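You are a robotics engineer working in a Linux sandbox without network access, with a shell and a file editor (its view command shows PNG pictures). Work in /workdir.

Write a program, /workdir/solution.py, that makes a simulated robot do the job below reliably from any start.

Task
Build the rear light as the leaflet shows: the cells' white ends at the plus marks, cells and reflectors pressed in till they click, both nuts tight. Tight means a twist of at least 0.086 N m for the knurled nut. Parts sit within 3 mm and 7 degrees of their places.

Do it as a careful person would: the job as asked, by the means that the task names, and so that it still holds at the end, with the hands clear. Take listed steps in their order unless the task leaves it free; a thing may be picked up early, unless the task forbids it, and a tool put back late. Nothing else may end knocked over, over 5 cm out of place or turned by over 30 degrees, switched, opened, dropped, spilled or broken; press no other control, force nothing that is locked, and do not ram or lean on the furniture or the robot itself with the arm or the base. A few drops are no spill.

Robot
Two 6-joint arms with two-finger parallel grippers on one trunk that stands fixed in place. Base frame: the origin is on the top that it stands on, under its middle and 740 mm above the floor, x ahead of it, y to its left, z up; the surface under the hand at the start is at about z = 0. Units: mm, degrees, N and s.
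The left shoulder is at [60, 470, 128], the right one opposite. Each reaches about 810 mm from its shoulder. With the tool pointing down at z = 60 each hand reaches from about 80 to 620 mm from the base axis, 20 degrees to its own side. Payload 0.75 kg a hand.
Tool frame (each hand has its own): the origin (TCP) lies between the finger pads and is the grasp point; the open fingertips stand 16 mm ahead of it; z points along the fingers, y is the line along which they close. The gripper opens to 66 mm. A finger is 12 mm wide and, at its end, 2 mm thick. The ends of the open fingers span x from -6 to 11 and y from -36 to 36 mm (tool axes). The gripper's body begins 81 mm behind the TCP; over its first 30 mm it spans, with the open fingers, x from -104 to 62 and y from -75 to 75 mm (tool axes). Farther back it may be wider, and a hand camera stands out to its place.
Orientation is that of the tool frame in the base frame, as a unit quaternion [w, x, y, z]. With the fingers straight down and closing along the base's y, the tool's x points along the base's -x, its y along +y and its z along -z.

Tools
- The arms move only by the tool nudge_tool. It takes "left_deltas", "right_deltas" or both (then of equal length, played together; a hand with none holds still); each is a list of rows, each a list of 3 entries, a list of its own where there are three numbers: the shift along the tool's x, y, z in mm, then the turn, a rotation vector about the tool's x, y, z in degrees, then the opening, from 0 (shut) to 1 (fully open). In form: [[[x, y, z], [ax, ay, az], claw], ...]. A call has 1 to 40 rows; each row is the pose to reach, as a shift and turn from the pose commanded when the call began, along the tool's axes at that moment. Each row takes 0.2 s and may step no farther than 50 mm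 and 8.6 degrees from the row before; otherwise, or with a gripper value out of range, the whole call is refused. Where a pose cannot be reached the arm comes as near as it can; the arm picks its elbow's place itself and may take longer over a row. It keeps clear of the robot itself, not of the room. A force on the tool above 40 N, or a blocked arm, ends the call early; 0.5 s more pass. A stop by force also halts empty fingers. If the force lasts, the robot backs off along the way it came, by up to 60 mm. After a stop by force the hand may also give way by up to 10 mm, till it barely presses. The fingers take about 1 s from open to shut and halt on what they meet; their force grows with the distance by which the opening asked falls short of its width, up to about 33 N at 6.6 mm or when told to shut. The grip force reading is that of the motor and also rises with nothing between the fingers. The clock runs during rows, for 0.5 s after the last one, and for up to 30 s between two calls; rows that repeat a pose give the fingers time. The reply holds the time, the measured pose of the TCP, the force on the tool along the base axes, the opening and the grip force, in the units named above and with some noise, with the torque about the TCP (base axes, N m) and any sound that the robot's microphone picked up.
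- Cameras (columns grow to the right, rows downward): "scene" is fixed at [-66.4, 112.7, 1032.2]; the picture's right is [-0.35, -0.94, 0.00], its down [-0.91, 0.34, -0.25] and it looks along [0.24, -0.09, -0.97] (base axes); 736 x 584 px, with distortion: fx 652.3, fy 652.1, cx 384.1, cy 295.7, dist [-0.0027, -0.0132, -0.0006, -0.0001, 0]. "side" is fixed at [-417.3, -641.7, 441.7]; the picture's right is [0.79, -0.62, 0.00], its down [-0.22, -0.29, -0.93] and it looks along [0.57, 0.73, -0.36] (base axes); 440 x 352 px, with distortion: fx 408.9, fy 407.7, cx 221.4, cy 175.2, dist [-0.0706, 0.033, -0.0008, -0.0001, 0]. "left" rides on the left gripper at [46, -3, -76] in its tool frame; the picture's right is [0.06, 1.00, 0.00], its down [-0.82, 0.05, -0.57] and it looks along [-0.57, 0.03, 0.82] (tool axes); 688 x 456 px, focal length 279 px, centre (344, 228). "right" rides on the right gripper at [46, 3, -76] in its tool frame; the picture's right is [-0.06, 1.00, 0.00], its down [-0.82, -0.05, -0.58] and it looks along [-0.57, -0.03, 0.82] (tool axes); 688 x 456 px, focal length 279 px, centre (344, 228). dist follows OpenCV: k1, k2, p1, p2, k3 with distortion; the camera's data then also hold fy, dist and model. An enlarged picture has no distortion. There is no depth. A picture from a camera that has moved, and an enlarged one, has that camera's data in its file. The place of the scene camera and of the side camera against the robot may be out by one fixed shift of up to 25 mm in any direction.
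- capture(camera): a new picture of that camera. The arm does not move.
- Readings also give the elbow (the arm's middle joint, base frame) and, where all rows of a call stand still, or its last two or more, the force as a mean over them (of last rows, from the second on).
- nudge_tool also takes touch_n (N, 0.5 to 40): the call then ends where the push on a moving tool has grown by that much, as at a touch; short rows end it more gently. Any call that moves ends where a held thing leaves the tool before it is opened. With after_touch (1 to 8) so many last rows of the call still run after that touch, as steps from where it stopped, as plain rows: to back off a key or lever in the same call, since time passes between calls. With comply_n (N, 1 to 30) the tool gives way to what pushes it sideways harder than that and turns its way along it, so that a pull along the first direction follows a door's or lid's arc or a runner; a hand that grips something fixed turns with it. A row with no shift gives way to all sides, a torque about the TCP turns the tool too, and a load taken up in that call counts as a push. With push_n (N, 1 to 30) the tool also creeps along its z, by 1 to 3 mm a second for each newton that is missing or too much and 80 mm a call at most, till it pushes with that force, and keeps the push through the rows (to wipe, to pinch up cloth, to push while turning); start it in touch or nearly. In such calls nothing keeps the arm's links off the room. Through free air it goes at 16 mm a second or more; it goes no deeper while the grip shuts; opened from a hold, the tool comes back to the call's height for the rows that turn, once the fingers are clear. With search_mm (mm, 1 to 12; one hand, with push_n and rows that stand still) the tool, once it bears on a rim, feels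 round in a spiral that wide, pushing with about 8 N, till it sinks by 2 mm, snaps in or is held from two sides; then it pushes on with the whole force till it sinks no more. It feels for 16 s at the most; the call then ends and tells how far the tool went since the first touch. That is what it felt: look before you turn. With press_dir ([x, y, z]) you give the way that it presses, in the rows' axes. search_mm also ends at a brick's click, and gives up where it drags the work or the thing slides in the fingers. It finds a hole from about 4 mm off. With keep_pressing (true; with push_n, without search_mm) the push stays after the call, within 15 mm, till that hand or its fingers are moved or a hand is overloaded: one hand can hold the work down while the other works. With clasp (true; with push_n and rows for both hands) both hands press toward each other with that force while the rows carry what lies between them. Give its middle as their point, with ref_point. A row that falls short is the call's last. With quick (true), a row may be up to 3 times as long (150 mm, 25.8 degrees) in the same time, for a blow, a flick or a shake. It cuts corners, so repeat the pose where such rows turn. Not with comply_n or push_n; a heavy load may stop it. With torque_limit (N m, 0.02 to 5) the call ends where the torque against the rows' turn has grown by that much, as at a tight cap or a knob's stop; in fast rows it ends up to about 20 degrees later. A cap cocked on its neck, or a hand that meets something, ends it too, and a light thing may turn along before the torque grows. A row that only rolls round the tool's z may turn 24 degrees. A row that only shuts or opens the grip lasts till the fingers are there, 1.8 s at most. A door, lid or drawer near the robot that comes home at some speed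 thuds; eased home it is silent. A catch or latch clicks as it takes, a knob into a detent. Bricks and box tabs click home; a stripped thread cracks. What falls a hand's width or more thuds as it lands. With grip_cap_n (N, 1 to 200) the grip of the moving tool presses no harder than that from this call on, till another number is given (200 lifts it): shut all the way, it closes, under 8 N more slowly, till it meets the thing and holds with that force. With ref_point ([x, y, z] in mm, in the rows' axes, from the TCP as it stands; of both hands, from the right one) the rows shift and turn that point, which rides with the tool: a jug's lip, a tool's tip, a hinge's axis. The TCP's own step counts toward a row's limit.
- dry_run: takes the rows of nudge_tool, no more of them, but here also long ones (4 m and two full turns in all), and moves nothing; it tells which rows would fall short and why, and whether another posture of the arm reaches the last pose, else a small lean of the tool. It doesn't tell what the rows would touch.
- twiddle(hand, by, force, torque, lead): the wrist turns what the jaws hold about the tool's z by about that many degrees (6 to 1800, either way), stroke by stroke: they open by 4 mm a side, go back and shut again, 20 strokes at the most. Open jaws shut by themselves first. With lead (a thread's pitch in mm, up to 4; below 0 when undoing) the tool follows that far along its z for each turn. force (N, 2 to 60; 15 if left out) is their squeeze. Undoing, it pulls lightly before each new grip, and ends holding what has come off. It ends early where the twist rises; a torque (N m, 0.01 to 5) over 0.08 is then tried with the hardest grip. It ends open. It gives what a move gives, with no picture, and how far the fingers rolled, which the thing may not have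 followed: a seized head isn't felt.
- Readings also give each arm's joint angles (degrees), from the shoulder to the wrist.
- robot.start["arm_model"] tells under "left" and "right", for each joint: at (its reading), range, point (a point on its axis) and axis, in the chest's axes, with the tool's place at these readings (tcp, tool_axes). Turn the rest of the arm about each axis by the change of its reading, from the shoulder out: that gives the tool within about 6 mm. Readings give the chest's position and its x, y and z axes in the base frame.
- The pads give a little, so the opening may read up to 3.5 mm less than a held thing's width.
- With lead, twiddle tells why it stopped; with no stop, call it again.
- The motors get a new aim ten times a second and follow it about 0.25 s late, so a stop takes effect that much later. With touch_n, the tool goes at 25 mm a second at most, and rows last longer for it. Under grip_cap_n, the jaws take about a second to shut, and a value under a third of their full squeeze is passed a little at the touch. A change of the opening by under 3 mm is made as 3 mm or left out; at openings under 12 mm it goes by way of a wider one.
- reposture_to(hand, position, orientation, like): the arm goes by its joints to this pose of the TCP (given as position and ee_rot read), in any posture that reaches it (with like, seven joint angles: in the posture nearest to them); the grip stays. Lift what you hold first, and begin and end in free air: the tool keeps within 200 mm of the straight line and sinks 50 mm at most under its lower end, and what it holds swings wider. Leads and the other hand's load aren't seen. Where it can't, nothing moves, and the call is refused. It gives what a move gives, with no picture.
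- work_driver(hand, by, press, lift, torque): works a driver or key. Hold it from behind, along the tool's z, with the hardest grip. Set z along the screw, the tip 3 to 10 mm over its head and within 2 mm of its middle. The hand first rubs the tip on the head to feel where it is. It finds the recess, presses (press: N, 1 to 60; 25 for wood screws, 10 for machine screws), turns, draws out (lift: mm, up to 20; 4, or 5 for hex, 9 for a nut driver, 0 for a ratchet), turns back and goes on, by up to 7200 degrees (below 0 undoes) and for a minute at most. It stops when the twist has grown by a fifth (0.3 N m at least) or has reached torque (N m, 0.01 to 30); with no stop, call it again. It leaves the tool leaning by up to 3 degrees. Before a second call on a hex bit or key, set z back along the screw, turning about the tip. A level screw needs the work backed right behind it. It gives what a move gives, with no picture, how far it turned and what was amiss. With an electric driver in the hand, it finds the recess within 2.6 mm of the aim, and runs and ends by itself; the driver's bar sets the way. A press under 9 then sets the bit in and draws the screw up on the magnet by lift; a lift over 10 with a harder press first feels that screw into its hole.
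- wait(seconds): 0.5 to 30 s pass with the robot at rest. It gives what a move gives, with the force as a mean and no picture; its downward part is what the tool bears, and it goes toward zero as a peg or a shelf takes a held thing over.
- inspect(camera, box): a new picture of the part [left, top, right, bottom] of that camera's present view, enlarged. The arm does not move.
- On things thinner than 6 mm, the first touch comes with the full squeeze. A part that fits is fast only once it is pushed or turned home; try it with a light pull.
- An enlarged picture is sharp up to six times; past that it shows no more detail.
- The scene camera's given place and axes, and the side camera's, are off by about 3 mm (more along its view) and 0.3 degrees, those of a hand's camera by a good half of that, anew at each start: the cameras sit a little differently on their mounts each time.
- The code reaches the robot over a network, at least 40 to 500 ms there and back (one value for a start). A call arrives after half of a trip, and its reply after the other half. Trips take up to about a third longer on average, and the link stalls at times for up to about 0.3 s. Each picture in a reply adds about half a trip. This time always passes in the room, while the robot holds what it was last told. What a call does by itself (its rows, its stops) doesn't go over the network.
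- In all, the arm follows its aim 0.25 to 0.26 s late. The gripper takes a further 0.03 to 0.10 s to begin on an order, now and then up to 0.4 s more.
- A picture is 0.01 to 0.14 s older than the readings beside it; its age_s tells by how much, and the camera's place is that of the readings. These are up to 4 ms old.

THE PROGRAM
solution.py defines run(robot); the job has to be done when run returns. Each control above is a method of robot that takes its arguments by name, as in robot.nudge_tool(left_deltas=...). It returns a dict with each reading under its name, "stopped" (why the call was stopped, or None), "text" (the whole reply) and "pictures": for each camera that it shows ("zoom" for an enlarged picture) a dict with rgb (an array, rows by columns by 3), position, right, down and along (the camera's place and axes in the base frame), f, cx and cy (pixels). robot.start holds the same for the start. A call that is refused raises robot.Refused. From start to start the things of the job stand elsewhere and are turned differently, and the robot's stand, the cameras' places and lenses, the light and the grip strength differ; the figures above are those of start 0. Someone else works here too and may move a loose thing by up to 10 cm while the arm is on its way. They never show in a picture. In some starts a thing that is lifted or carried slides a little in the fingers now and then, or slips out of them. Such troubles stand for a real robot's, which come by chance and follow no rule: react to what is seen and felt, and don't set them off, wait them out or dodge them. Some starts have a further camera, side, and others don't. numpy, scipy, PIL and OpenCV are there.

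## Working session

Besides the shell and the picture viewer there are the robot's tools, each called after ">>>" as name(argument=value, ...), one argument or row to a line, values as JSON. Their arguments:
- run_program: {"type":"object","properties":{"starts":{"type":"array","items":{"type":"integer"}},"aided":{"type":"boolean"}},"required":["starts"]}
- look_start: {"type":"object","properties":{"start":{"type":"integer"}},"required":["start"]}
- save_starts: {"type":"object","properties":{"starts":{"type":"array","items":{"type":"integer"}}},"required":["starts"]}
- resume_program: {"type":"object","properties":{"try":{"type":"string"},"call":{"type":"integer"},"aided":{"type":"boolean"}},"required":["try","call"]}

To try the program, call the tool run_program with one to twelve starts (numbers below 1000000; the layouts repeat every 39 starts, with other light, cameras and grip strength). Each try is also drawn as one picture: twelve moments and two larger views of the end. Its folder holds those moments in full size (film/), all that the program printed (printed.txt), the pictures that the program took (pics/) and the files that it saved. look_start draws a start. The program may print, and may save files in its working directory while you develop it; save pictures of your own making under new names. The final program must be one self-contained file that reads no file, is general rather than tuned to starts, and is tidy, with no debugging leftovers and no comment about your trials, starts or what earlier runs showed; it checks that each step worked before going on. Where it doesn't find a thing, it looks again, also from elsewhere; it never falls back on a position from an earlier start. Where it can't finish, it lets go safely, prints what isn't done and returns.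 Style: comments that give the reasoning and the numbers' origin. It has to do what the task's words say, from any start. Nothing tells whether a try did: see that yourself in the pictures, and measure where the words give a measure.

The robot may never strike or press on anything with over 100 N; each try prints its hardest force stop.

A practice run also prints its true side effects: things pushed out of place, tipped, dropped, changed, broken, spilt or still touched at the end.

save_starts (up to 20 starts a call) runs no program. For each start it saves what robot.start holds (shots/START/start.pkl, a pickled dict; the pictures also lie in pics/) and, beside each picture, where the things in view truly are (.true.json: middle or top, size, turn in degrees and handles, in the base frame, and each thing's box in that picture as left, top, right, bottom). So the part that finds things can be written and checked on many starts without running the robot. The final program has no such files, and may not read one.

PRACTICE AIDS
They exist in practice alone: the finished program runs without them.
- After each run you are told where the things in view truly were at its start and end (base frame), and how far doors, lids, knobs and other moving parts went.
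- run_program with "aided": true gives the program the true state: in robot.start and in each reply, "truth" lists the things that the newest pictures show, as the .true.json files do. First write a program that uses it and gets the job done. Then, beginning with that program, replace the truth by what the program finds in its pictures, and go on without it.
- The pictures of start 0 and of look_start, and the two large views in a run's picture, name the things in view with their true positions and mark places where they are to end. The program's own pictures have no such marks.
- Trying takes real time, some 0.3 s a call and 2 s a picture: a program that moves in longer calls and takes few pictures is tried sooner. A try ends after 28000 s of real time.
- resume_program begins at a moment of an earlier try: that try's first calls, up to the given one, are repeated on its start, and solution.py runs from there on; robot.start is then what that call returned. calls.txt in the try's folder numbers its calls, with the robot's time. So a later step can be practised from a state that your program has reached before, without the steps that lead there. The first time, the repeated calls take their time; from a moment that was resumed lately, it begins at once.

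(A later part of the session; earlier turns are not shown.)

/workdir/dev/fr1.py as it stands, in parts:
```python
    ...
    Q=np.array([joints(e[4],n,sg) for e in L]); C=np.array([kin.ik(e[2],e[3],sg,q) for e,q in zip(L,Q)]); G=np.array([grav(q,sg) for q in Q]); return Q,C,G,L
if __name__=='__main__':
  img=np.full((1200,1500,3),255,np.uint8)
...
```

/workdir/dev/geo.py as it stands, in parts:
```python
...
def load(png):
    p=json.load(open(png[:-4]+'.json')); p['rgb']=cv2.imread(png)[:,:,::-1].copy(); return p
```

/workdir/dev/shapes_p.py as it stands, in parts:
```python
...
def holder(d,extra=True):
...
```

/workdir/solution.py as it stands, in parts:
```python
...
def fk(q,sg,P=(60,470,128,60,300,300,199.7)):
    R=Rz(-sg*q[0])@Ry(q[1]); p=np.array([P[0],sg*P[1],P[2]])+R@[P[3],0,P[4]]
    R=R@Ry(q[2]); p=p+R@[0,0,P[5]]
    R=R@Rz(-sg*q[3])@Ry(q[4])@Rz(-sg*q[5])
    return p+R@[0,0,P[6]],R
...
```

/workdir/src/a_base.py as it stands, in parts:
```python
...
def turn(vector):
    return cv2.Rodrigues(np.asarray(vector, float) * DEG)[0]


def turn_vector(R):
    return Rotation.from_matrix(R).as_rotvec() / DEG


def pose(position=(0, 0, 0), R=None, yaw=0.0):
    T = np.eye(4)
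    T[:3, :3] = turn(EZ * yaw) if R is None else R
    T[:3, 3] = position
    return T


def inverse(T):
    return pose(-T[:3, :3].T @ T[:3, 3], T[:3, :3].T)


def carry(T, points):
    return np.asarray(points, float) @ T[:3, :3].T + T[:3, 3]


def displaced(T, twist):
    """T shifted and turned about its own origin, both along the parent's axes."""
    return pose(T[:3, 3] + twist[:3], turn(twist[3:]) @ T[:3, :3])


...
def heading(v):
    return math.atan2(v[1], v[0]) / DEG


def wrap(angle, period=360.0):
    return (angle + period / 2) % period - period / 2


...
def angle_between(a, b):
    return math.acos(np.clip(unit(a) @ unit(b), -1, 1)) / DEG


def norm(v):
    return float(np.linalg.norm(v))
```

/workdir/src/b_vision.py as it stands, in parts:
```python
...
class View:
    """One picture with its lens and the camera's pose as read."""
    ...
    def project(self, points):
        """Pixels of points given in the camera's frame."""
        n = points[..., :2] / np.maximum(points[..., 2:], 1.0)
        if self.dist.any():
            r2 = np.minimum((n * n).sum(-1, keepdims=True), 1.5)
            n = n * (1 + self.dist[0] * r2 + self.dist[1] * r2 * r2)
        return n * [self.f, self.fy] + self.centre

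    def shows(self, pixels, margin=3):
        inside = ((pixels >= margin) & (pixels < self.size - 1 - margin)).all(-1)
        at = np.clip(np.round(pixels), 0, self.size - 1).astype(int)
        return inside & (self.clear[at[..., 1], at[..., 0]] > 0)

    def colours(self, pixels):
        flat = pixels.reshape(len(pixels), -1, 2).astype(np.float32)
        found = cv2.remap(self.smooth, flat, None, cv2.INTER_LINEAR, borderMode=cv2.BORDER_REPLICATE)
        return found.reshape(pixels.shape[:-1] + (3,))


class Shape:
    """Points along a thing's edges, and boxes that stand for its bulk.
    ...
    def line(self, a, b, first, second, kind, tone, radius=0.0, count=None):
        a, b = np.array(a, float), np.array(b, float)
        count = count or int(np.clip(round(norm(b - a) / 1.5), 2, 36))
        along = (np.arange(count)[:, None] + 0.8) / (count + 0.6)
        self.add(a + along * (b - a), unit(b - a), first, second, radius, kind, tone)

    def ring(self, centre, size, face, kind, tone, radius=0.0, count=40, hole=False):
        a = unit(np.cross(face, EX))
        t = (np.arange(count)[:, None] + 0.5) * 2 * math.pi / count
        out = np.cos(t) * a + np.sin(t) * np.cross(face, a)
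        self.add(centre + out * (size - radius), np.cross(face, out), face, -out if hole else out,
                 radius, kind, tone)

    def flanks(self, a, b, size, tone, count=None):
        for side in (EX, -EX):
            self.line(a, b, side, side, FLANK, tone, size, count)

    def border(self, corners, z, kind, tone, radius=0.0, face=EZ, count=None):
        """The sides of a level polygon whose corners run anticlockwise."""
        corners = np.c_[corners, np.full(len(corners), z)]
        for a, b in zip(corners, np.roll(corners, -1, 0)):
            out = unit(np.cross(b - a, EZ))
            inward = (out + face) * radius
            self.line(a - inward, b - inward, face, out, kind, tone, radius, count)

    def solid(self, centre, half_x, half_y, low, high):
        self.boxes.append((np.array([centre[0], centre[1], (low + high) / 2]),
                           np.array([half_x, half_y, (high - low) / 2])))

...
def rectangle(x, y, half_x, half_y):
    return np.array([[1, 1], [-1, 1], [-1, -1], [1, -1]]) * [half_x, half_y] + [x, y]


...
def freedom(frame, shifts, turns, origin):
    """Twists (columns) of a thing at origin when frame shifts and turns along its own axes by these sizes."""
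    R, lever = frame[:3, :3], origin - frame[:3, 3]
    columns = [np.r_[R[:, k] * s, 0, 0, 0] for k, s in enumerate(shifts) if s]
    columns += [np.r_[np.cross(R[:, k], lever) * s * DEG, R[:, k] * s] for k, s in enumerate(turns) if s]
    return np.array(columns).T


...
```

View /workdir/dev/a.png

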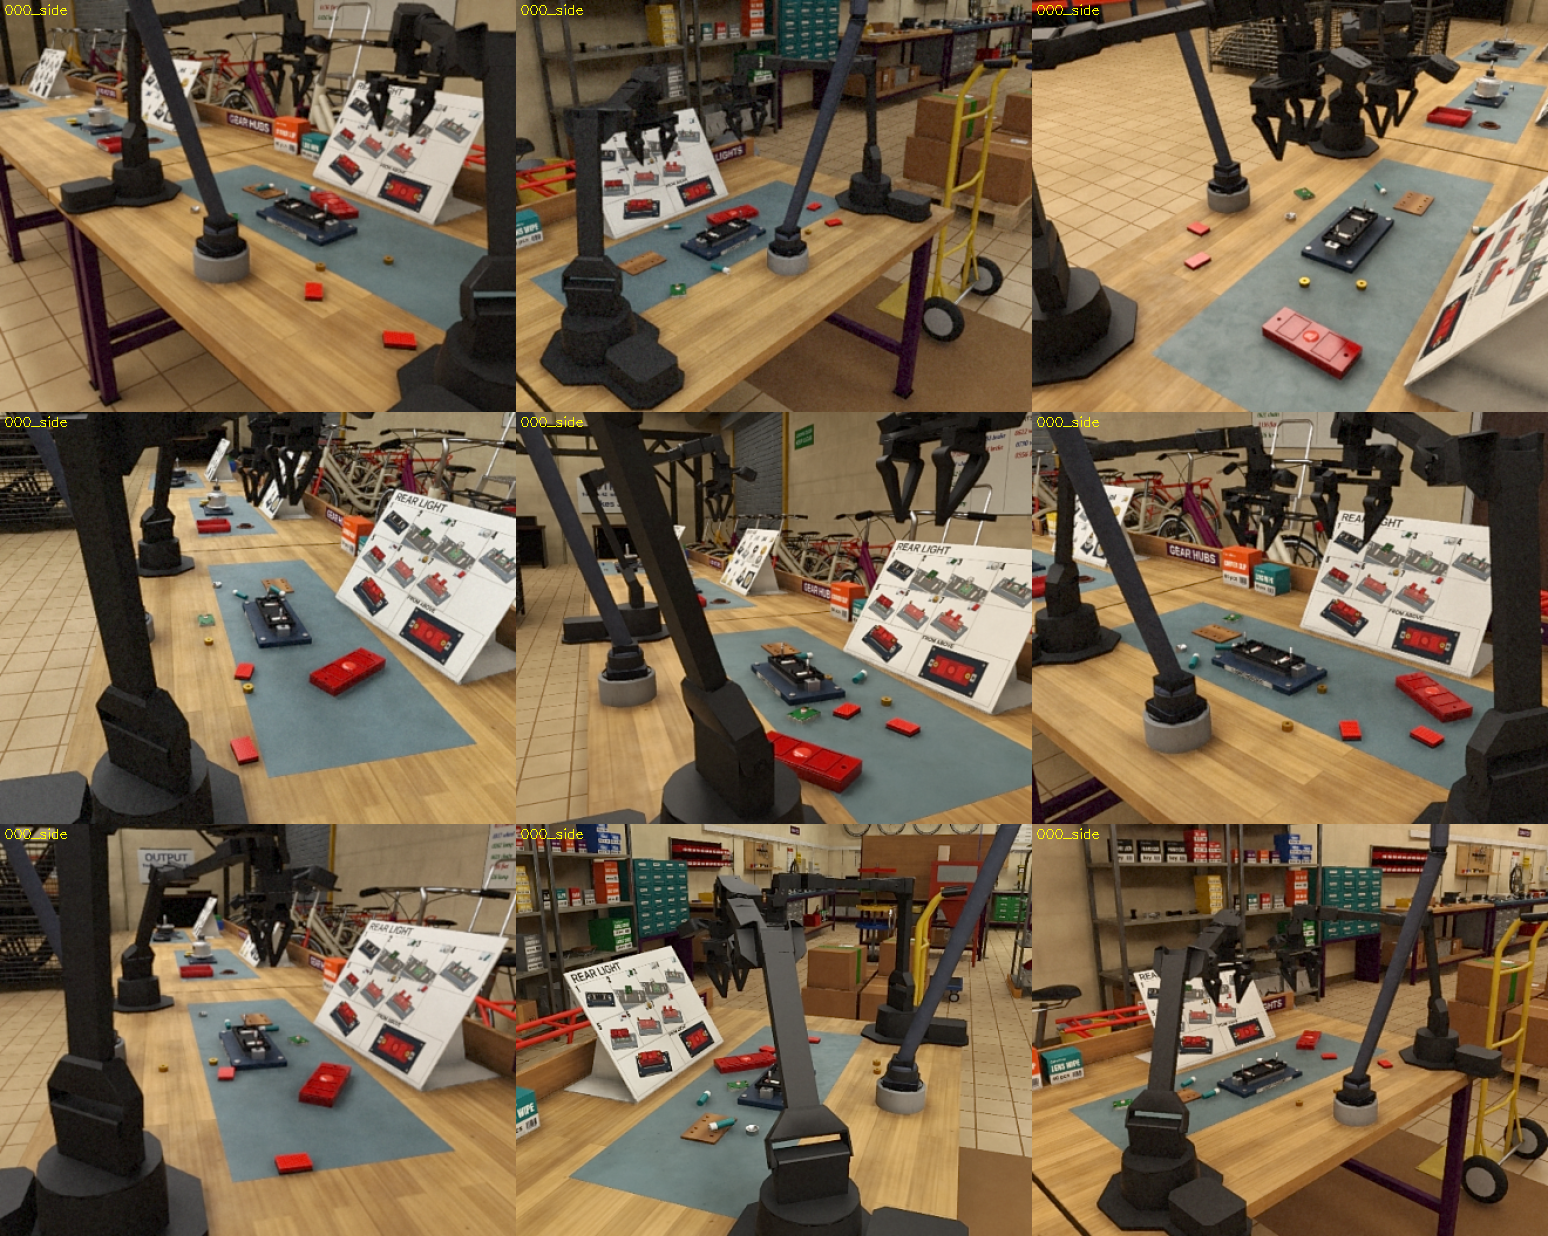

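```bash
cd /workdir && cat > src/c_shapes.py <<'EOF'

# ----------------------------------------------------------------------------------------
# The things. All sizes were measured in enlarged camera pictures. The holder's frame stands on
# the table under the middle of the housing, x toward the plus marks and y along its length.
# A part's frame lies in the middle of its underside, a cell's in the middle of its axis.
# ----------------------------------------------------------------------------------------
FLOOR_Z, WALL_Z, STUD_Z = 27.0, 36.1, 64.7
CELL_Y, STUD_Y, FRAME_Y = 38.0, 61.0, 33.0
TIP_Z = 16.2                                 # the fingertips, ahead of the TCP


def hexagon(x, y, size):
    t = np.arange(6) * 60 * DEG
    return np.c_[x + size * np.cos(t), y + size * np.sin(t)]


def holder_shape():
    shape = Shape()
    shape.border(rectangle(0, 0, 55, 105), 12, OUTLINE, BLUE, 1.2, count=30)
    shape.border(rectangle(0, 0, 29, 72), WALL_Z, OUTLINE, DARK, 0.5, count=24)
    shape.solid((0, 0), 55, 105, 0, 10.5)
    shape.solid((0, 0), 29, 72, 12, 26)
    a, w = 3.3, 1.14
    plus = np.array([(a, -w), (a, w), (w, w), (w, a), (-w, a), (-w, w), (-a, w), (-a, -w), (-w, -w),
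                     (-w, -a), (w, -a), (w, -w)])
    for s in (1, -1):
        for t in (1, -1):                    # bolts, cell clips and contact tabs
            shape.border(hexagon(44 * t, 94 * s, 5.75), 16.2, OUTLINE, LIGHT, 0.3, count=3)
            shape.solid((44 * t, 94 * s), 4.5, 4.5, 12, 15.5)
            for u in (9.1, -9.1):
                shape.solid((19.5 * t, CELL_Y * s + u), 3, 1.5, 26, 37.5)
            shape.solid((26 * t, CELL_Y * s), 0.5, 5, 26, 40.5)
        shape.solid((28 * s, 0), 1, 72, 26, WALL_Z)
        shape.solid((0, 71 * s), 29, 1, 26, WALL_Z)
        shape.border(rectangle(0, CELL_Y * s, 17.08, 4.65), 30.7, MARK, LIGHT, count=12)
        shape.border(rectangle(-13.1, CELL_Y * s, 0.85, 2.73), 30.7, MARK, DARK, count=2)
        shape.border(plus + [13.3, CELL_Y * s], 30.7, MARK, RED, count=1)
        shape.border(rectangle(0, 80.15 * s, 11.6, 7.55), 31.2, OUTLINE, LIGHT, 0.4, count=8)
        shape.solid((0, 80.15 * s), 11.3, 7.2, 12, 30.5)
        shape.solid((0, 80.15 * s), 4.5, 4.5, 31, 34)
        shape.flanks((0, STUD_Y * s, 42), (0, STUD_Y * s, 63), 2.5, ANY, count=12)
        shape.ring(np.array([0, STUD_Y * s, STUD_Z]), 1.5, EZ, OUTLINE, ANY, count=10)
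        shape.solid((0, STUD_Y * s), 2.5, 2.5, 26, STUD_Z)
        shape.solid((0, STUD_Y * s), 5, 5, 26, 35)
        shape.flanks((16, 11 * s, 30), (16, 11 * s, 37), 2, DARK, count=5)
        shape.solid((16, 11 * s), 2, 2, 26, 40)
    return shape


def fingers_shape(opening):
    """The edges of both fingers that face the hand camera, in the tool's frame."""
    shape = Shape()
    for s in (1, -1):
        def at(x, y, z):
            return x, s * (opening / 2 + y), z
        shape.line(at(8.5, 0.05, TIP_Z), at(-1.2, 0.05, TIP_Z), -EZ, -s * EY, MARK, DARK, count=10)
        shape.line(at(-1.2, 0.05, TIP_Z), at(-15.7, 3.9, -25), -EZ, -EX, MARK, DARK, count=24)
        shape.line(at(8.5, 1.65, TIP_Z), at(15.3, 18.4, -20), -EZ, EZ, MARK, DARK, count=24)
    return shape


def finger_outlines(opening):
    """What the fingers hide from the hand camera, with a margin of about 1 mm."""
    outline = np.array([(10, -0.8, 17.5), (10, 2.8, 17.5), (17, 19.5, -20), (24, 30, -42), (24, 90, -42),
                        (-60, 90, -42), (-75, 4, -45), (-17, 2.6, -25), (-2.2, -0.8, TIP_Z)])
    return [(outline + [0, opening / 2, 0]) * [1, s, 1] for s in (1, -1)]


def finger_points(opening):
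    """Points all over the outside of both fingers, up to 60 mm behind their tips."""
    points = []
    for up in (0, 3, 6, 10, 14, 19, 24, 30, 36, 44, 52, 60):
        thick = 1.8 + 0.463 * min(up, 45)
        for x in np.linspace(-1.2 - 0.35 * up, 8.5 + 0.19 * up, 4 + up // 8):
            points += [(x, s * (opening / 2 + y), TIP_Z - up) for s in (1, -1) for y in (0.3, thick)]
    return np.array(points)
EOF
cat > src/d_arm.py <<'EOF'

# ----------------------------------------------------------------------------------------
# The arms. The joints run from the shoulder to the wrist's roll; side is 1 (left) or -1.
# ----------------------------------------------------------------------------------------
UPPER_ARM, FOREARM, HAND = np.array([60.0, 0, 300]), 300.0, 199.6       # from start["arm_model"]
JOINT_LOW = np.array([-170, -100, 28, -170, 8, -168])       # a little inside the joints' ranges,
JOINT_HIGH = np.array([170, 68, 170, 170, 122, 168])        # and clear of a straight elbow or wrist
FULL_OPENING = 66.0
DOWN = np.diag([-1.0, 1, -1])


class Trouble(Exception):
    """A step did not go as it should."""


def shoulder(side):
    return np.array([60.0, 470 * side, 128])


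def chain(q, side):
    """The tool's pose, and its twist per degree of each joint."""
    R, at = np.eye(3), shoulder(side)
    axes, points = [], []
    links = (0 * EZ, UPPER_ARM, FOREARM * EZ, 0 * EZ, 0 * EZ, HAND * EZ)
    for angle, axis, link in zip(q, (-side * EZ, EY, EY, -side * EZ, EY, -side * EZ), links):
        axes.append(R @ axis)
        points.append(at)
        R = R @ turn(axis * angle)
        at = at + R @ link
    return pose(at, R), np.c_[np.cross(axes, at - np.array(points)) * DEG, axes].T


def joints_for(T, side):
    """The joints for a tool pose, elbow up. Out of reach, the elbow comes out straight."""
    wrist = T[:3, 3] - HAND * T[:3, 2] - shoulder(side)
    upper, kink = norm(UPPER_ARM), heading(UPPER_ARM[::-2])
    bend = math.acos(np.clip((wrist @ wrist - upper ** 2 - FOREARM ** 2) / (2 * upper * FOREARM), -1, 1))
    lean = heading((wrist[2], norm(wrist[:2])))
    lean -= heading((upper + FOREARM * math.cos(bend), FOREARM * math.sin(bend)))
    W = (turn(EZ * heading(wrist)) @ turn(EY * (lean + bend / DEG))).T @ T[:3, :3]
    return np.array([-side * heading(wrist), lean - kink, kink + bend / DEG, -side * heading(W[:2, 2]),
                     angle_between(W[:, 2], EZ), -side * heading((-W[2, 0], W[2, 1]))])


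def camera_mount(side):
    """The hand camera in the tool's frame, as the robot's data have it."""
    axes = [[.0599 * side, .9982, 0], [-.8168, .049 * side, -.5748], [-.5737, .0344 * side, .8183]]
    return pose((46.5, -2.75 * side, -76.1), Rotation.from_matrix(np.transpose(axes)).as_matrix())


class Calibration:
    """Where the fingers truly are for given joint readings, learnt from sightings of the holder.

    The unknowns are each joint's zero, the shift and tilt of the arm's foot, and the shift and
    tilt of the fingers on the wrist.
    """
    SPREAD = np.array([1.5, 1, 1, 3, 2.5, 2.5, 12, 12, 3, 0.25, 0.25, 0.4, 0.3, 0.7, 0.15, 0.15])
    FLOOR = np.diag([0.2, 0.2, 0.2, 0.05, 0.05, 0.05]) ** 2        # what this model leaves unexplained

    def __init__(self, side):
        self.side = side
        self.values = np.zeros(len(self.SPREAD))
        self.covariance = np.diag(self.SPREAD ** 2)
        self.sightings = []

    def predict(self, q):
        """The tool's true pose, and its twist per unit of each unknown."""
        v = self.values
        middle = pose((250, 0, 0))           # the foot tilts about the middle of the work
        foot = displaced(middle, np.r_[v[6:11], 0]) @ inverse(middle)
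        T, J = chain(q + v[:6], self.side)
        T = foot @ T @ pose(v[11:14], turn(np.r_[v[14:], 0]))
        moves = [freedom(frame, (1, 1, 1), (1, 1, 0), T[:3, 3]) for frame in (middle, T)]
        return T, np.c_[J, moves[0], moves[1]]

    def joints(self, T):
        q = joints_for(T, self.side) - self.values[:6]
        for _ in range(3):
            model = chain(q + self.values[:6], self.side)[0]
            q = joints_for(model @ inverse(self.predict(q)[0]) @ T, self.side) - self.values[:6]
        return np.r_[q[:5], wrap(q[5])]

    def learn(self, q, T, covariance):
        self.sightings.append((q, T, np.linalg.inv(covariance + self.FLOOR)))
        for _ in range(2):
            H, b = np.diag(self.SPREAD ** -2.0), -self.values / self.SPREAD ** 2
            for joints, seen, weight in self.sightings:
                expected, J = self.predict(joints)
                miss = gap(seen, expected)
                weight = weight / max(1.0, miss @ weight @ miss / 40) if seen is not T else weight
                H, b = H + J.T @ weight @ J, b + J.T @ weight @ miss
            self.covariance = np.linalg.inv(H)
            self.values = self.values + self.covariance @ b


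class Arm:
    """Moves one arm's fingers to true poses, in spite of its soft, sticking joints."""

    def __init__(self, robot, name):
        self.robot, self.name = robot, name
        self.side = 1 if name == "left" else -1
        self.calibration = Calibration(self.side)
        self.mount = camera_mount(self.side)
        self.read(robot.start)
        self.command, self.in_step = self.q.copy(), False
        self.claw = self.opening / FULL_OPENING
        self.learnt_lag = np.zeros((2, 6))

    def read(self, reply):
        # The angles come rounded to 0.1 degrees, about 1 mm at the tool; its position is finer.
        q = np.delete(reply[self.name + "_joint angles"], 2)
        T, J = chain(q, self.side)
        miss = np.array(reply[self.name + "_position"]) - T[:3, 3]
        self.q = q + np.linalg.solve(J[:3].T @ J[:3] + 3 * np.eye(6), J[:3].T @ miss)
        self.opening = float(reply[self.name + "_opening"])
        self.force = np.array(reply.get(self.name + "_mean force", reply[self.name + "_ft_force"]))
        self.reply = reply

    @property
    def tool(self):
        return self.calibration.predict(self.q)[0]

    def reaches(self, T):
        q = self.calibration.joints(T)
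        return bool((q > JOINT_LOW).all() and (q < JOINT_HIGH).all())

    def lag(self, q):
        """How far the joints stop from their command when they come rising (row 0) or falling."""
        reach = norm((chain(q, self.side)[0] @ [0, 0, -HAND, 1])[:2] - shoulder(self.side)[:2])
        return np.array([[-0.15, 0.3, 0.05, -0.2, -0.2, -0.25], [0.15, reach / 260, 0.95, 0.2, 0.2, 0.25]])

    def rows_to(self, commands, claw, step):
        """Straight lines through these joint commands, as rows from the present command."""
        start = chain(self.command, self.side)[0]
        rows, last = [], self.command
        for q in commands:
            a, b = chain(last, self.side)[0], chain(q, self.side)[0]
            turning = abs(q[5] - last[5] - q[0] + last[0]) + np.abs(q - last)[3] + abs((q - last) @ [0, 1, 1, 0, 1, 0])
            count = max(1, math.ceil(norm(b[:3, 3] - a[:3, 3]) / step), math.ceil(turning / 7.5))
            for t in np.arange(1, count + 1) / count:
                R = chain(last + t * (q - last), self.side)[0][:3, :3]
                rows.append(pose(a[:3, 3] + t * (b[:3, 3] - a[:3, 3]), R))
            last = q
        return start, rows

    def send(self, commands, opening=None, step=25.0, hold=0, **options):
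        """Plays the way through these joint commands. False if it was cut short."""
        self.claw = self.claw if opening is None else float(np.clip(opening / FULL_OPENING, 0, 1))
        start, poses = self.rows_to(commands, self.claw, step)
        poses += poses[-1:] * hold
        while poses:
            part, poses = poses[:40], poses[40:]
            moves = [inverse(start) @ T for T in part]
            rows = [[T[:3, 3].tolist(), turn_vector(T[:3, :3]).tolist(), self.claw] for T in moves]
            self.read(self.robot.nudge_tool(**{self.name + "_deltas": rows}, **options))
            if self.reply["stopped"]:
                self.lose_step()
                return False
            start = part[-1]
        self.command = commands[-1]
        return True

    def lose_step(self):
        """The robot has set its command itself; take it to lie amid the joints' play."""
        self.command, self.in_step = self.q - self.lag(self.q).mean(0), False

    def get_in_step(self):
        """Rows count from the last command, so that has to be known. For free air only."""
        T = chain(self.command, self.side)[0]
        self.read(self.robot.reposture_to(
            hand=self.name, position=T[:3, 3].tolist(), like=np.insert(self.command, 2, 0).tolist(),
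            orientation=np.roll(Rotation.from_matrix(T[:3, :3]).as_quat(), 1).tolist()))
        self.in_step = True

    def go(self, *poses, **options):
        """Through these true poses, each joint's command set ahead by what that joint will lag."""
        commands, last, command = [], self.q, self.command
        for T in poses:
            q = self.calibration.joints(T)
            falling, moving = (q < last).astype(int), np.abs(q - last) > 0.035
            lag = (self.lag(q) + self.learnt_lag)[falling, range(6)]
            command = np.where(moving, q - lag, command)
            commands.append(command)
            last = q
        done = self.send(commands, **options)
        if done:
            self.learnt_lag[falling, range(6)] += np.clip(self.q - q, -0.5, 0.5) * moving
            self.learnt_lag = np.clip(self.learnt_lag, -0.7, 0.7)
        return done

    def sink(self, depth, **options):
        """Moves the command straight down and leaves everything else about it as it is."""
        T = chain(self.command, self.side)[0]
        J = chain(self.q + self.calibration.values[:6], self.side)[1]
        way = chain(self.q, self.side)[1] @ np.linalg.solve(J, [0, 0, -depth, 0, 0, 0])
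        q = joints_for(displaced(T, np.r_[way[:3], 0, 0, 0]), self.side)
        return self.send([self.command + wrap(q - self.command)], **options)

    def miss(self, T, point):
        """How far a point of the tool is from where T has it: sideways, upward, and the angle."""
        now = self.tool
        off = carry(now, point) - carry(T, point)
        return norm(off[:2]), off[2], norm(gap(now, T)[3:])

    def come_down(self, T, point, tolerance, heights=(11, 8, 5.5, 3.5, 1.7, 0), tries=4):
        """Lowers the tool to T until the point is within tolerance of the plumb line.

        Shoulder, elbow and wrist stick when they turn back, so each correction goes with a step down.
        """
        for attempt in range(tries):
            self.go(raised(T, heights[0] + 6), raised(T, heights[0]), step=8)
            for height in heights[1:]:
                aside, above, angle = self.miss(T, point)
                if aside < 0.7 * tolerance and angle < 0.8:
                    self.sink(max(above - height, 0))
                else:
                    self.go(raised(T, height))
            aside, above, angle = self.miss(T, point)
            if aside < tolerance * (1 + 0.15 * attempt) and angle < 1.3:
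                return True
        return False

    def look(self, box=None):
        """A picture from the hand's camera, with the joints at that moment."""
        if box is None:
            picture = self.robot.capture(camera=self.name)["pictures"][self.name]
        else:
            picture = self.robot.inspect(camera=self.name, box=box)["pictures"]["zoom"]
        view = View(picture, [carry(inverse(self.mount), o) for o in finger_outlines(self.opening)])
        q = joints_for(view.pose @ inverse(camera_mount(self.side)), self.side)
        self.q = self.q + wrap(q - self.q)
        return view


def raised(T, height):
    return displaced(T, [0, 0, height, 0, 0, 0])
EOF
cat > dev/build.py <<'EOF'
import sys,glob
# usage: build.py out files...
open(sys.argv[1],'w').write(''.join(open(f).read() for f in sys.argv[2:]))
EOF
cat > dev/x_collect.py <<'EOF'

import pickle
def scene_tiles(robot):
    whole = robot.start["pictures"]["scene"]; view = View(whole)
    xs, ys = np.meshgrid(np.linspace(-70, 630, 36), np.linspace(-550, 490, 53))
    pts = carry(inverse(view.pose), np.c_[xs.ravel(), ys.ravel(), np.zeros(xs.size)])
    px = view.project(pts); px = px[((px >= 0) & (px < view.size)).all(1)]
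    zoom = np.clip(np.median(pts[:, 2]) / view.f / 0.6, 2, 5)
    size = np.round(view.size / zoom); low, high = px.min(0), px.max(0)
    n = np.ceil((high - low - 8) / (size - 8)).astype(int)
    for x in np.linspace(low[0], high[0] - size[0], n[0]):
        for y in np.linspace(low[1], high[1] - size[1], n[1]):
            c = np.floor([x, y])
            if ((px > c + 4) & (px < c + size - 4)).all(1).sum() > 8:
                robot.inspect(camera="scene", box=[int(v) for v in (*c, *(c + size))])
def run(robot):
    arms = [Arm(robot, n) for n in ("left", "right")]
    for a in arms:
        a.get_in_step()
        z = max(a.tool[2, 3], 250)
        a.go(pose((300, 420 * a.side, z), DOWN), pose((306, 642 * a.side, 250), DOWN))
        print(a.name, a.tool[:3, 3].round(1), a.reply["stopped"])
    robot.capture(camera="scene")
    scene_tiles(robot)
EOF
python3 dev/build.py solution.py src/[a-d]*.py dev/x_collect.py && python3 - <<'EOF'
exec(open('/workdir/solution.py').read())
import sys; sys.path.insert(0,'/workdir/dev'); import kin,geo
rng=np.random.default_rng(0)
for side in (1,-1):
    q=np.array([50,20,70,10,85,100.]); T,J=chain(q,side); p,R=kin.fk(q,side); print(T[:3,3]-p,abs(T[:3,:3]-R).max(),joints_for(T,side))
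    c=Calibration(side); c.values=rng.normal(size=16)*c.SPREAD; print(c.joints(c.predict(q)[0]))
class Rb: start=geo.start(3)
a=Arm(Rb,'left'); print(a.q,a.tool[:3,3],Rb.start['left_position'])
EOF
```

```text
[0.00764934 0.01779593 0.09810603] 0.0 [ 50.  20.  70.  10.  85. 100.]
[ 50.00000001  19.99999999  70.00000007  10.          84.99999994
 100.        ]
[ 0.00764934 -0.01779593  0.09810603] 0.0 [ 50.  20.  70.  10.  85. 100.]
[ 49.99999999  20.          69.99999997  10.          85.00000003
 100.        ]
[5.48317872e+01 3.38168945e+01 3.84404232e+01 1.20388601e-02
 1.08836202e+02 5.45000000e+01] [347.22699113  62.28091561 235.71283634] [347.2, 62.3, 235.7]
```

>>> run_program(
  starts=[0,1,3,7,8,10,14,15,17,18,20,27],
)

```text
start 0: the program ran to its end; ended at 16 s after 14 calls; force stops 0; side effects: none; picture: runs/013_start0/film.png
truly, at the start (base frame, mm): diode board middle [143.0, 176.0, 7.0], turned 149.0 degrees; mirror cup middle [107.0, 268.0, 5.0], turned -118.0 degrees; light cover middle [378.0, 87.0, 11.0], turned -110.0 degrees; battery cell middle [423.0, 218.0, 7.0], turned -178.0 degrees; prism reflector middle [72.0, -161.0, 5.0], turned -44.0 degrees; knurled nut middle [140.0, -108.0, 6.0], turned 95.0 degrees; battery cell middle [322.0, 277.0, 13.0], turned -100.0 degrees; prism reflector middle [75.0, -329.0, 5.0], turned 42.0 degrees; knurled nut middle [256.0, -170.0, 6.0], turned 80.0 degrees; rear light leaflet middle [588.0, 78.0, 133.0], turned -95.0 degrees
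truly, at the end (base frame, mm): diode board middle [143.0, 176.0, 7.0], turned 149.0 degrees; mirror cup middle [107.0, 268.0, 5.0], turned -118.0 degrees; light cover middle [378.0, 87.0, 11.0], turned -110.0 degrees; battery cell middle [423.0, 218.0, 7.0], turned -178.0 degrees; prism reflector middle [72.0, -161.0, 5.0], turned -44.0 degrees; knurled nut middle [140.0, -108.0, 6.0], turned 95.0 degrees; battery cell middle [322.0, 277.0, 13.0], turned -100.0 degrees; prism reflector middle [75.0, -329.0, 5.0], turned 42.0 degrees; knurled nut middle [256.0, -170.0, 6.0], turned 80.0 degrees; scrap tray middle [215.0, 950.0, 15.0], turned -90.0 degrees; rusty sprocket middle [350.0, 970.0, 6.0], turned -80.0 degrees; carrier clip box middle [660.0, 550.0, 55.0], turned -88.0 degrees
left [305.8 641.9 252.2] None
right [ 305.7 -641.7  252. ] None

start 1: the program ran to its end; ended at 12 s after 14 calls; force stops 0; side effects: none; picture: runs/013_start1/film.png
truly, at the start (base frame, mm): diode board middle [103.0, 253.0, 7.0], turned 53.0 degrees; mirror cup middle [328.0, 351.0, 5.0], turned 179.0 degrees; light cover middle [293.0, -103.0, 11.0], turned -103.0 degrees; battery cell middle [369.0, 57.0, 7.0], turned -38.0 degrees; prism reflector middle [52.0, -264.0, 5.0], turned -22.0 degrees; knurled nut middle [69.0, -170.0, 6.0], turned 59.0 degrees; battery cell middle [101.0, 127.0, 7.0], turned 98.0 degrees; prism reflector middle [162.0, -319.0, 5.0], turned -176.0 degrees; knurled nut middle [126.0, -125.0, 6.0], turned -46.0 degrees; rear light leaflet middle [527.0, -7.0, 133.0], turned -90.0 degrees; lens wipe box middle [610.0, 375.0, 38.0], turned -94.0 degrees
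truly, at the end (base frame, mm): diode board middle [103.0, 253.0, 7.0], turned 53.0 degrees; mirror cup middle [328.0, 351.0, 5.0], turned 179.0 degrees; light cover middle [293.0, -103.0, 11.0], turned -103.0 degrees; battery cell middle [369.0, 57.0, 7.0], turned -38.0 degrees; prism reflector middle [52.0, -264.0, 5.0], turned -22.0 degrees; knurled nut middle [69.0, -170.0, 6.0], turned 59.0 degrees; battery cell middle [101.0, 127.0, 7.0], turned 98.0 degrees; prism reflector middle [162.0, -319.0, 5.0], turned -176.0 degrees; knurled nut middle [126.0, -125.0, 6.0], turned -46.0 degrees; carrier clip box middle [610.0, 500.0, 55.0], turned -88.0 degrees
left [306.3 641.8 251.7] None
right [ 304.7 -641.4  250.6] None

start 3: the program ran to its end; ended at 21 s after 14 calls; force stops 0; side effects: none; picture: runs/013_start3/film.png
truly, at the start (base frame, mm): diode board middle [346.0, 37.0, 7.0], turned -55.0 degrees; mirror cup middle [240.0, 216.0, 5.0], turned -175.0 degrees; light cover middle [384.0, -92.0, 11.0], turned -137.0 degrees; battery cell middle [298.0, 227.0, 13.0], turned -37.0 degrees; prism reflector middle [366.0, -208.0, 5.0], turned 69.0 degrees; knurled nut middle [71.0, -153.0, 6.0], turned -61.0 degrees; battery cell middle [386.0, 124.0, 7.0], turned -172.0 degrees; prism reflector middle [281.0, -327.0, 5.0], turned -87.0 degrees; knurled nut middle [81.0, -208.0, 6.0], turned -122.0 degrees; rear light leaflet middle [606.0, -26.0, 133.0], turned -90.0 degrees
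truly, at the end (base frame, mm): diode board middle [346.0, 37.0, 7.0], turned -55.0 degrees; mirror cup middle [240.0, 216.0, 5.0], turned -175.0 degrees; light cover middle [384.0, -92.0, 11.0], turned -137.0 degrees; battery cell middle [298.0, 227.0, 13.0], turned -37.0 degrees; prism reflector middle [366.0, -208.0, 5.0], turned 69.0 degrees; knurled nut middle [71.0, -153.0, 6.0], turned -61.0 degrees; battery cell middle [386.0, 124.0, 7.0], turned -172.0 degrees; prism reflector middle [281.0, -327.0, 5.0], turned -87.0 degrees; knurled nut middle [81.0, -208.0, 6.0], turned -122.0 degrees; carrier clip box middle [660.0, 500.0, 55.0], turned -88.0 degrees
left [305.2 641.6 251.5] None
right [ 305.  -642.2  252.7] None

start 7: the program ran to its end; ended at 13 s after 14 calls; force stops 0; side effects: none; picture: runs/013_start7/film.png
truly, at the start (base frame, mm): diode board middle [226.0, 240.0, 7.0], turned 0.0 degrees; mirror cup middle [333.0, 154.0, 5.0], turned -150.0 degrees; light cover middle [313.0, -299.0, 11.0], turned -161.0 degrees; battery cell middle [471.0, 323.0, 7.0], turned 150.0 degrees; prism reflector middle [105.0, -319.0, 5.0], turned -64.0 degrees; knurled nut middle [199.0, -98.0, 6.0], turned 27.0 degrees; battery cell middle [439.0, 200.0, 7.0], turned 93.0 degrees; prism reflector middle [293.0, -433.0, 5.0], turned 76.0 degrees; knurled nut middle [356.0, -172.0, 6.0], turned 91.0 degrees; rear light leaflet middle [560.0, -46.0, 133.0], turned -83.0 degrees
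truly, at the end (base frame, mm): diode board middle [226.0, 240.0, 7.0], turned 0.0 degrees; mirror cup middle [333.0, 154.0, 5.0], turned -150.0 degrees; light cover middle [313.0, -299.0, 11.0], turned -161.0 degrees; battery cell middle [471.0, 323.0, 7.0], turned 150.0 degrees; prism reflector middle [105.0, -319.0, 5.0], turned -64.0 degrees; knurled nut middle [199.0, -98.0, 6.0], turned 27.0 degrees; battery cell middle [439.0, 200.0, 7.0], turned 93.0 degrees; prism reflector middle [293.0, -433.0, 5.0], turned 76.0 degrees; knurled nut middle [356.0, -172.0, 6.0], turned 91.0 degrees; carrier clip box middle [660.0, 550.0, 55.0], turned -88.0 degrees
left [305.8 641.5 252.4] None
right [ 305.2 -643.2  251.4] None

start 8: the program ran to its end; ended at 12 s after 14 calls; force stops 0; side effects: none; picture: runs/013_start8/film.png
truly, at the start (base frame, mm): diode board middle [412.0, 199.0, 7.0], turned -35.0 degrees; mirror cup middle [77.0, 51.0, 5.0], turned -172.0 degrees; light cover middle [363.0, -200.0, 11.0], turned -58.0 degrees; battery cell middle [262.0, 196.0, 10.0], turned 85.0 degrees; prism reflector middle [9.0, -256.0, 5.0], turned 36.0 degrees; knurled nut middle [177.0, -85.0, 6.0], turned 90.0 degrees; battery cell middle [413.0, 83.0, 7.0], turned 37.0 degrees; prism reflector middle [193.0, -291.0, 5.0], turned 57.0 degrees; knurled nut middle [157.0, -153.0, 6.0], turned -3.0 degrees; rear light leaflet middle [585.0, 52.0, 133.0], turned -90.0 degrees
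truly, at the end (base frame, mm): diode board middle [412.0, 199.0, 7.0], turned -35.0 degrees; mirror cup middle [77.0, 51.0, 5.0], turned -172.0 degrees; light cover middle [363.0, -200.0, 11.0], turned -58.0 degrees; battery cell middle [262.0, 196.0, 10.0], turned 85.0 degrees; prism reflector middle [9.0, -256.0, 5.0], turned 36.0 degrees; knurled nut middle [177.0, -85.0, 6.0], turned 90.0 degrees; battery cell middle [413.0, 83.0, 7.0], turned 37.0 degrees; prism reflector middle [193.0, -291.0, 5.0], turned 57.0 degrees; knurled nut middle [157.0, -153.0, 6.0], turned -3.0 degrees; carrier clip box middle [660.0, 500.0, 55.0], turned -88.0 degrees
left [306.9 641.  250.2] None
right [ 305.6 -641.7  251.4] None

start 10: the program ran to its end; ended at 14 s after 14 calls; force stops 0; side effects: none; picture: runs/013_start10/film.png
truly, at the start (base frame, mm): diode board middle [129.0, 127.0, 7.0], turned 61.0 degrees; mirror cup middle [162.0, 14.0, 5.0], turned -103.0 degrees; light cover middle [391.0, -287.0, 11.0], turned 175.0 degrees; battery cell middle [538.0, 184.0, 7.0], turned 119.0 degrees; prism reflector middle [24.0, -132.0, 5.0], turned -94.0 degrees; knurled nut middle [396.0, -122.0, 6.0], turned 126.0 degrees; battery cell middle [277.0, 248.0, 7.0], turned -134.0 degrees; prism reflector middle [103.0, -220.0, 5.0], turned -10.0 degrees; knurled nut middle [308.0, -168.0, 6.0], turned -132.0 degrees; rear light leaflet middle [629.0, -78.0, 133.0], turned -89.0 degrees
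truly, at the end (base frame, mm): diode board middle [129.0, 127.0, 7.0], turned 61.0 degrees; mirror cup middle [162.0, 14.0, 5.0], turned -103.0 degrees; light cover middle [391.0, -287.0, 11.0], turned 175.0 degrees; battery cell middle [538.0, 184.0, 7.0], turned 119.0 degrees; prism reflector middle [24.0, -132.0, 5.0], turned -94.0 degrees; knurled nut middle [396.0, -122.0, 6.0], turned 126.0 degrees; battery cell middle [277.0, 248.0, 7.0], turned -134.0 degrees; prism reflector middle [103.0, -220.0, 5.0], turned -10.0 degrees; knurled nut middle [308.0, -168.0, 6.0], turned -132.0 degrees; scrap tray middle [265.0, 900.0, 15.0], turned -90.0 degrees; rusty sprocket middle [400.0, 920.0, 6.0], turned -80.0 degrees
left [304.8 642.8 253.6] None
right [ 305.2 -640.7  251.8] None

start 14: the program ran to its end; ended at 15 s after 14 calls; force stops 0; side effects: none; picture: runs/013_start14/film.png
truly, at the start (base frame, mm): diode board middle [378.0, 171.0, 7.0], turned -45.0 degrees; mirror cup middle [288.0, 374.0, 5.0], turned 105.0 degrees; light cover middle [345.0, -262.0, 11.0], turned -102.0 degrees; battery cell middle [172.0, 250.0, 7.0], turned -148.0 degrees; prism reflector middle [3.0, -200.0, 5.0], turned -58.0 degrees; knurled nut middle [257.0, -161.0, 6.0], turned -5.0 degrees; battery cell middle [365.0, 86.0, 7.0], turned 117.0 degrees; prism reflector middle [175.0, -308.0, 5.0], turned -52.0 degrees; knurled nut middle [224.0, -109.0, 6.0], turned -92.0 degrees; rear light leaflet middle [557.0, 24.0, 133.0], turned -94.0 degrees
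truly, at the end (base frame, mm): diode board middle [378.0, 171.0, 7.0], turned -45.0 degrees; mirror cup middle [288.0, 374.0, 5.0], turned 105.0 degrees; light cover middle [345.0, -262.0, 11.0], turned -102.0 degrees; battery cell middle [172.0, 250.0, 7.0], turned -148.0 degrees; prism reflector middle [3.0, -200.0, 5.0], turned -58.0 degrees; knurled nut middle [257.0, -161.0, 6.0], turned -5.0 degrees; battery cell middle [365.0, 86.0, 7.0], turned 117.0 degrees; prism reflector middle [175.0, -308.0, 5.0], turned -52.0 degrees; knurled nut middle [224.0, -109.0, 6.0], turned -92.0 degrees; scrap tray middle [215.0, 900.0, 15.0], turned -90.0 degrees; rusty sprocket middle [350.0, 920.0, 6.0], turned -80.0 degrees; carrier clip box middle [660.0, 500.0, 55.0], turned -88.0 degrees
left [306.1 640.9 251.7] None
right [ 304.8 -642.2  248.8] None

start 15: the program ran to its end; ended at 13 s after 14 calls; force stops 0; side effects: none; picture: runs/013_start15/film.png
truly, at the start (base frame, mm): diode board middle [-1.0, 208.0, 7.0], turned -160.0 degrees; mirror cup middle [222.0, 213.0, 5.0], turned 5.0 degrees; light cover middle [300.0, 25.0, 11.0], turned 77.0 degrees; battery cell middle [331.0, 267.0, 7.0], turned 89.0 degrees; prism reflector middle [208.0, -163.0, 5.0], turned 171.0 degrees; knurled nut middle [88.0, -78.0, 6.0], turned -56.0 degrees; battery cell middle [118.0, 210.0, 7.0], turned -23.0 degrees; prism reflector middle [105.0, -168.0, 5.0], turned -72.0 degrees; knurled nut middle [134.0, -56.0, 6.0], turned 104.0 degrees; rear light leaflet middle [491.0, 78.0, 133.0], turned -96.0 degrees; lens wipe box middle [560.0, 425.0, 38.0], turned -94.0 degrees; carrier clip box middle [560.0, 550.0, 55.0], turned -88.0 degrees
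truly, at the end (base frame, mm): diode board middle [-1.0, 208.0, 7.0], turned -160.0 degrees; mirror cup middle [222.0, 213.0, 5.0], turned 5.0 degrees; light cover middle [300.0, 25.0, 11.0], turned 77.0 degrees; battery cell middle [331.0, 267.0, 7.0], turned 89.0 degrees; prism reflector middle [208.0, -163.0, 5.0], turned 171.0 degrees; knurled nut middle [88.0, -78.0, 6.0], turned -56.0 degrees; battery cell middle [118.0, 210.0, 7.0], turned -23.0 degrees; prism reflector middle [105.0, -168.0, 5.0], turned -72.0 degrees; knurled nut middle [134.0, -56.0, 6.0], turned 104.0 degrees; carrier clip box middle [560.0, 550.0, 55.0], turned -88.0 degrees; lens wipe box middle [560.0, 425.0, 38.0], turned -94.0 degrees; rusty sprocket middle [250.0, 970.0, 6.0], turned -80.0 degrees; scrap tray middle [115.0, 950.0, 15.0], turned -90.0 degrees
left [305.9 639.7 249.6] None
right [ 306.4 -643.9  252.6] None

start 17: the program ran to its end; ended at 15 s after 14 calls; force stops 0; side effects: none; picture: runs/013_start17/film.png
truly, at the start (base frame, mm): diode board middle [209.0, 232.0, 7.0], turned -129.0 degrees; mirror cup middle [102.0, 178.0, 5.0], turned 112.0 degrees; light cover middle [356.0, 0.0, 11.0], turned 100.0 degrees; battery cell middle [311.0, 241.0, 11.0], turned 129.0 degrees; prism reflector middle [43.0, -226.0, 5.0], turned 99.0 degrees; knurled nut middle [102.0, -192.0, 6.0], turned 15.0 degrees; battery cell middle [226.0, 114.0, 7.0], turned -173.0 degrees; prism reflector middle [217.0, -487.0, 5.0], turned 3.0 degrees; knurled nut middle [200.0, -223.0, 6.0], turned -90.0 degrees; rear light leaflet middle [592.0, 49.0, 133.0], turned -89.0 degrees; lens wipe box middle [660.0, 325.0, 38.0], turned -94.0 degrees
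truly, at the end (base frame, mm): diode board middle [209.0, 232.0, 7.0], turned -129.0 degrees; mirror cup middle [102.0, 178.0, 5.0], turned 112.0 degrees; light cover middle [356.0, 0.0, 11.0], turned 100.0 degrees; battery cell middle [311.0, 241.0, 11.0], turned 129.0 degrees; prism reflector middle [43.0, -226.0, 5.0], turned 99.0 degrees; knurled nut middle [102.0, -192.0, 6.0], turned 15.0 degrees; battery cell middle [226.0, 114.0, 7.0], turned -173.0 degrees; prism reflector middle [217.0, -487.0, 5.0], turned 3.0 degrees; knurled nut middle [200.0, -223.0, 6.0], turned -90.0 degrees; carrier clip box middle [660.0, 450.0, 55.0], turned -88.0 degrees
left [305.  640.6 250.2] None
right [ 304.7 -642.8  251.3] None

start 18: the program ran to its end; ended at 13 s after 14 calls; force stops 0; side effects: none; picture: runs/013_start18/film.png
truly, at the start (base frame, mm): diode board middle [156.0, 170.0, 7.0], turned -119.0 degrees; mirror cup middle [171.0, 276.0, 5.0], turned -107.0 degrees; light cover middle [388.0, -53.0, 11.0], turned 54.0 degrees; battery cell middle [402.0, 378.0, 7.0], turned -17.0 degrees; prism reflector middle [223.0, -168.0, 5.0], turned -93.0 degrees; knurled nut middle [161.0, 32.0, 6.0], turned -44.0 degrees; battery cell middle [369.0, 128.0, 7.0], turned -161.0 degrees; prism reflector middle [285.0, -231.0, 5.0], turned 91.0 degrees; knurled nut middle [60.0, -85.0, 6.0], turned 115.0 degrees; rear light leaflet middle [595.0, 42.0, 133.0], turned -84.0 degrees
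truly, at the end (base frame, mm): diode board middle [156.0, 170.0, 7.0], turned -119.0 degrees; mirror cup middle [171.0, 276.0, 5.0], turned -107.0 degrees; light cover middle [388.0, -53.0, 11.0], turned 54.0 degrees; battery cell middle [402.0, 378.0, 7.0], turned -17.0 degrees; prism reflector middle [223.0, -168.0, 5.0], turned -93.0 degrees; knurled nut middle [161.0, 32.0, 6.0], turned -44.0 degrees; battery cell middle [369.0, 128.0, 7.0], turned -161.0 degrees; prism reflector middle [285.0, -231.0, 5.0], turned 91.0 degrees; knurled nut middle [60.0, -85.0, 6.0], turned 115.0 degrees; scrap tray middle [215.0, 950.0, 15.0], turned -90.0 degrees; carrier clip box middle [660.0, 550.0, 55.0], turned -88.0 degrees; rusty sprocket middle [350.0, 970.0, 6.0], turned -80.0 degrees
left [304.6 643.  251.5] None
right [ 305.3 -641.6  250.2] None

start 20: the program ran to its end; ended at 13 s after 14 calls; force stops 0; side effects: none; picture: runs/013_start20/film.png
truly, at the start (base frame, mm): diode board middle [222.0, -23.0, 7.0], turned -169.0 degrees; mirror cup middle [379.0, 68.0, 5.0], turned 122.0 degrees; light cover middle [383.0, -181.0, 11.0], turned 22.0 degrees; battery cell middle [253.0, 247.0, 7.0], turned 48.0 degrees; prism reflector middle [225.0, -188.0, 5.0], turned 101.0 degrees; knurled nut middle [83.0, 13.0, 6.0], turned 13.0 degrees; battery cell middle [434.0, 161.0, 7.0], turned -59.0 degrees; prism reflector middle [242.0, -315.0, 5.0], turned -109.0 degrees; knurled nut middle [141.0, -210.0, 6.0], turned 64.0 degrees; rear light leaflet middle [626.0, -108.0, 133.0], turned -97.0 degrees
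truly, at the end (base frame, mm): diode board middle [222.0, -23.0, 7.0], turned -169.0 degrees; mirror cup middle [379.0, 68.0, 5.0], turned 122.0 degrees; light cover middle [383.0, -181.0, 11.0], turned 22.0 degrees; battery cell middle [253.0, 247.0, 7.0], turned 48.0 degrees; prism reflector middle [225.0, -188.0, 5.0], turned 101.0 degrees; knurled nut middle [83.0, 13.0, 6.0], turned 13.0 degrees; battery cell middle [434.0, 161.0, 7.0], turned -59.0 degrees; prism reflector middle [242.0, -315.0, 5.0], turned -109.0 degrees; knurled nut middle [141.0, -210.0, 6.0], turned 64.0 degrees
left [305.1 641.2 249.9] None
right [ 305.2 -641.7  249.7] None

start 27: the program ran to its end; ended at 18 s after 14 calls; force stops 0; side effects: none; picture: runs/013_start27/film.png
truly, at the start (base frame, mm): diode board middle [182.0, 291.0, 7.0], turned 146.0 degrees; mirror cup middle [54.0, 122.0, 5.0], turned 135.0 degrees; light cover middle [366.0, -57.0, 11.0], turned -132.0 degrees; battery cell middle [425.0, 312.0, 7.0], turned 108.0 degrees; prism reflector middle [111.0, -311.0, 5.0], turned -18.0 degrees; knurled nut middle [221.0, -125.0, 6.0], turned 5.0 degrees; battery cell middle [411.0, 280.0, 7.0], turned 50.0 degrees; prism reflector middle [41.0, -330.0, 5.0], turned -116.0 degrees; knurled nut middle [202.0, -63.0, 6.0], turned -147.0 degrees; rear light leaflet middle [573.0, -65.0, 133.0], turned -83.0 degrees
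truly, at the end (base frame, mm): diode board middle [182.0, 291.0, 7.0], turned 146.0 degrees; mirror cup middle [54.0, 122.0, 5.0], turned 135.0 degrees; light cover middle [366.0, -57.0, 11.0], turned -132.0 degrees; battery cell middle [425.0, 312.0, 7.0], turned 108.0 degrees; prism reflector middle [111.0, -311.0, 5.0], turned -18.0 degrees; knurled nut middle [221.0, -125.0, 6.0], turned 5.0 degrees; battery cell middle [411.0, 280.0, 7.0], turned 50.0 degrees; prism reflector middle [41.0, -330.0, 5.0], turned -116.0 degrees; knurled nut middle [202.0, -63.0, 6.0], turned -147.0 degrees; carrier clip box middle [660.0, 550.0, 55.0], turned -88.0 degrees
left [304.3 642.3 252.1] None
right [ 304.  -641.6  250.6] None
```

```bash
cd /workdir/dev && cat > sv0.py <<'EOF'
import glob,sys,geo,pickle,time
for f in sorted(glob.glob('/workdir/src/[a-d]*.py')): exec(open(f).read())
np.set_printoptions(linewidth=200,suppress=True,precision=2)
def tiles(run): return [geo.load(f) for f in sorted(glob.glob(f'/workdir/runs/{run}/pics/*zoom.png'))]
def top(pics,s=1.0):
    ys,xs=np.meshgrid(np.arange(500,-560,-s),np.arange(650,-90,-s)); P=np.stack([xs,ys,np.full(xs.shape,5.)],-1); out=np.zeros(xs.shape+(3,),np.uint8)
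    for p in pics:
        v=View(p); px=v.project(carry(inverse(v.pose),P)); ok=v.shows(px,1); out[ok]=v.colours(px)[ok]
    return out
if __name__=='__main__':
    ims=[]
    for s in sys.argv[1:]:
        T=tiles(f'013_start{s}'); print(s,len(T),T[0]['rgb'].shape,T[0]['f'],T[0]['position'],[(round(t['f']),round(t['cx']),round(t['cy'])) for t in T][:3]); im=top(T,1.35)[:,:,::-1].copy(); cv2.putText(im,s,(5,25),0,1,(0,255,255),2); ims.append(im)
    cv2.imwrite('a.png',np.vstack([np.hstack(ims[k:k+2]) for k in range(0,len(ims),2)]))
EOF
python3 sv0.py 7 8 15 20 27 17
```

```text
7 9 (582, 736, 3) 1946.2 [-178.5, 105.8, 1079.8] [(1946, 1108, 711), (1948, 1108, 235), (1937, 1106, -241)]
8 9 (582, 736, 3) 1861.9 [-204.6, -116.2, 1016.8] [(1862, 1022, 804), (1866, 1023, 418), (1863, 1022, 33)]
15 9 (582, 736, 3) 1793.6 [-227.3, 221.9, 950.8] [(1794, 787, 843), (1797, 788, 478), (1795, 787, 113)]
20 9 (582, 736, 3) 1612.3 [68.6, -245.2, 927.5] [(1612, 904, 696), (1615, 904, 301), (1608, 903, -95)]
27 9 (582, 736, 3) 2427.6 [-198.4, -60.7, 1382.6] [(2428, 919, 773), (2430, 919, 392), (2427, 919, 8)]
17 9 (582, 736, 3) 1855.7 [-52.6, 58.1, 1071.3] [(1856, 1027, 793), (1859, 1028, 302), (1850, 1026, -187)]
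```

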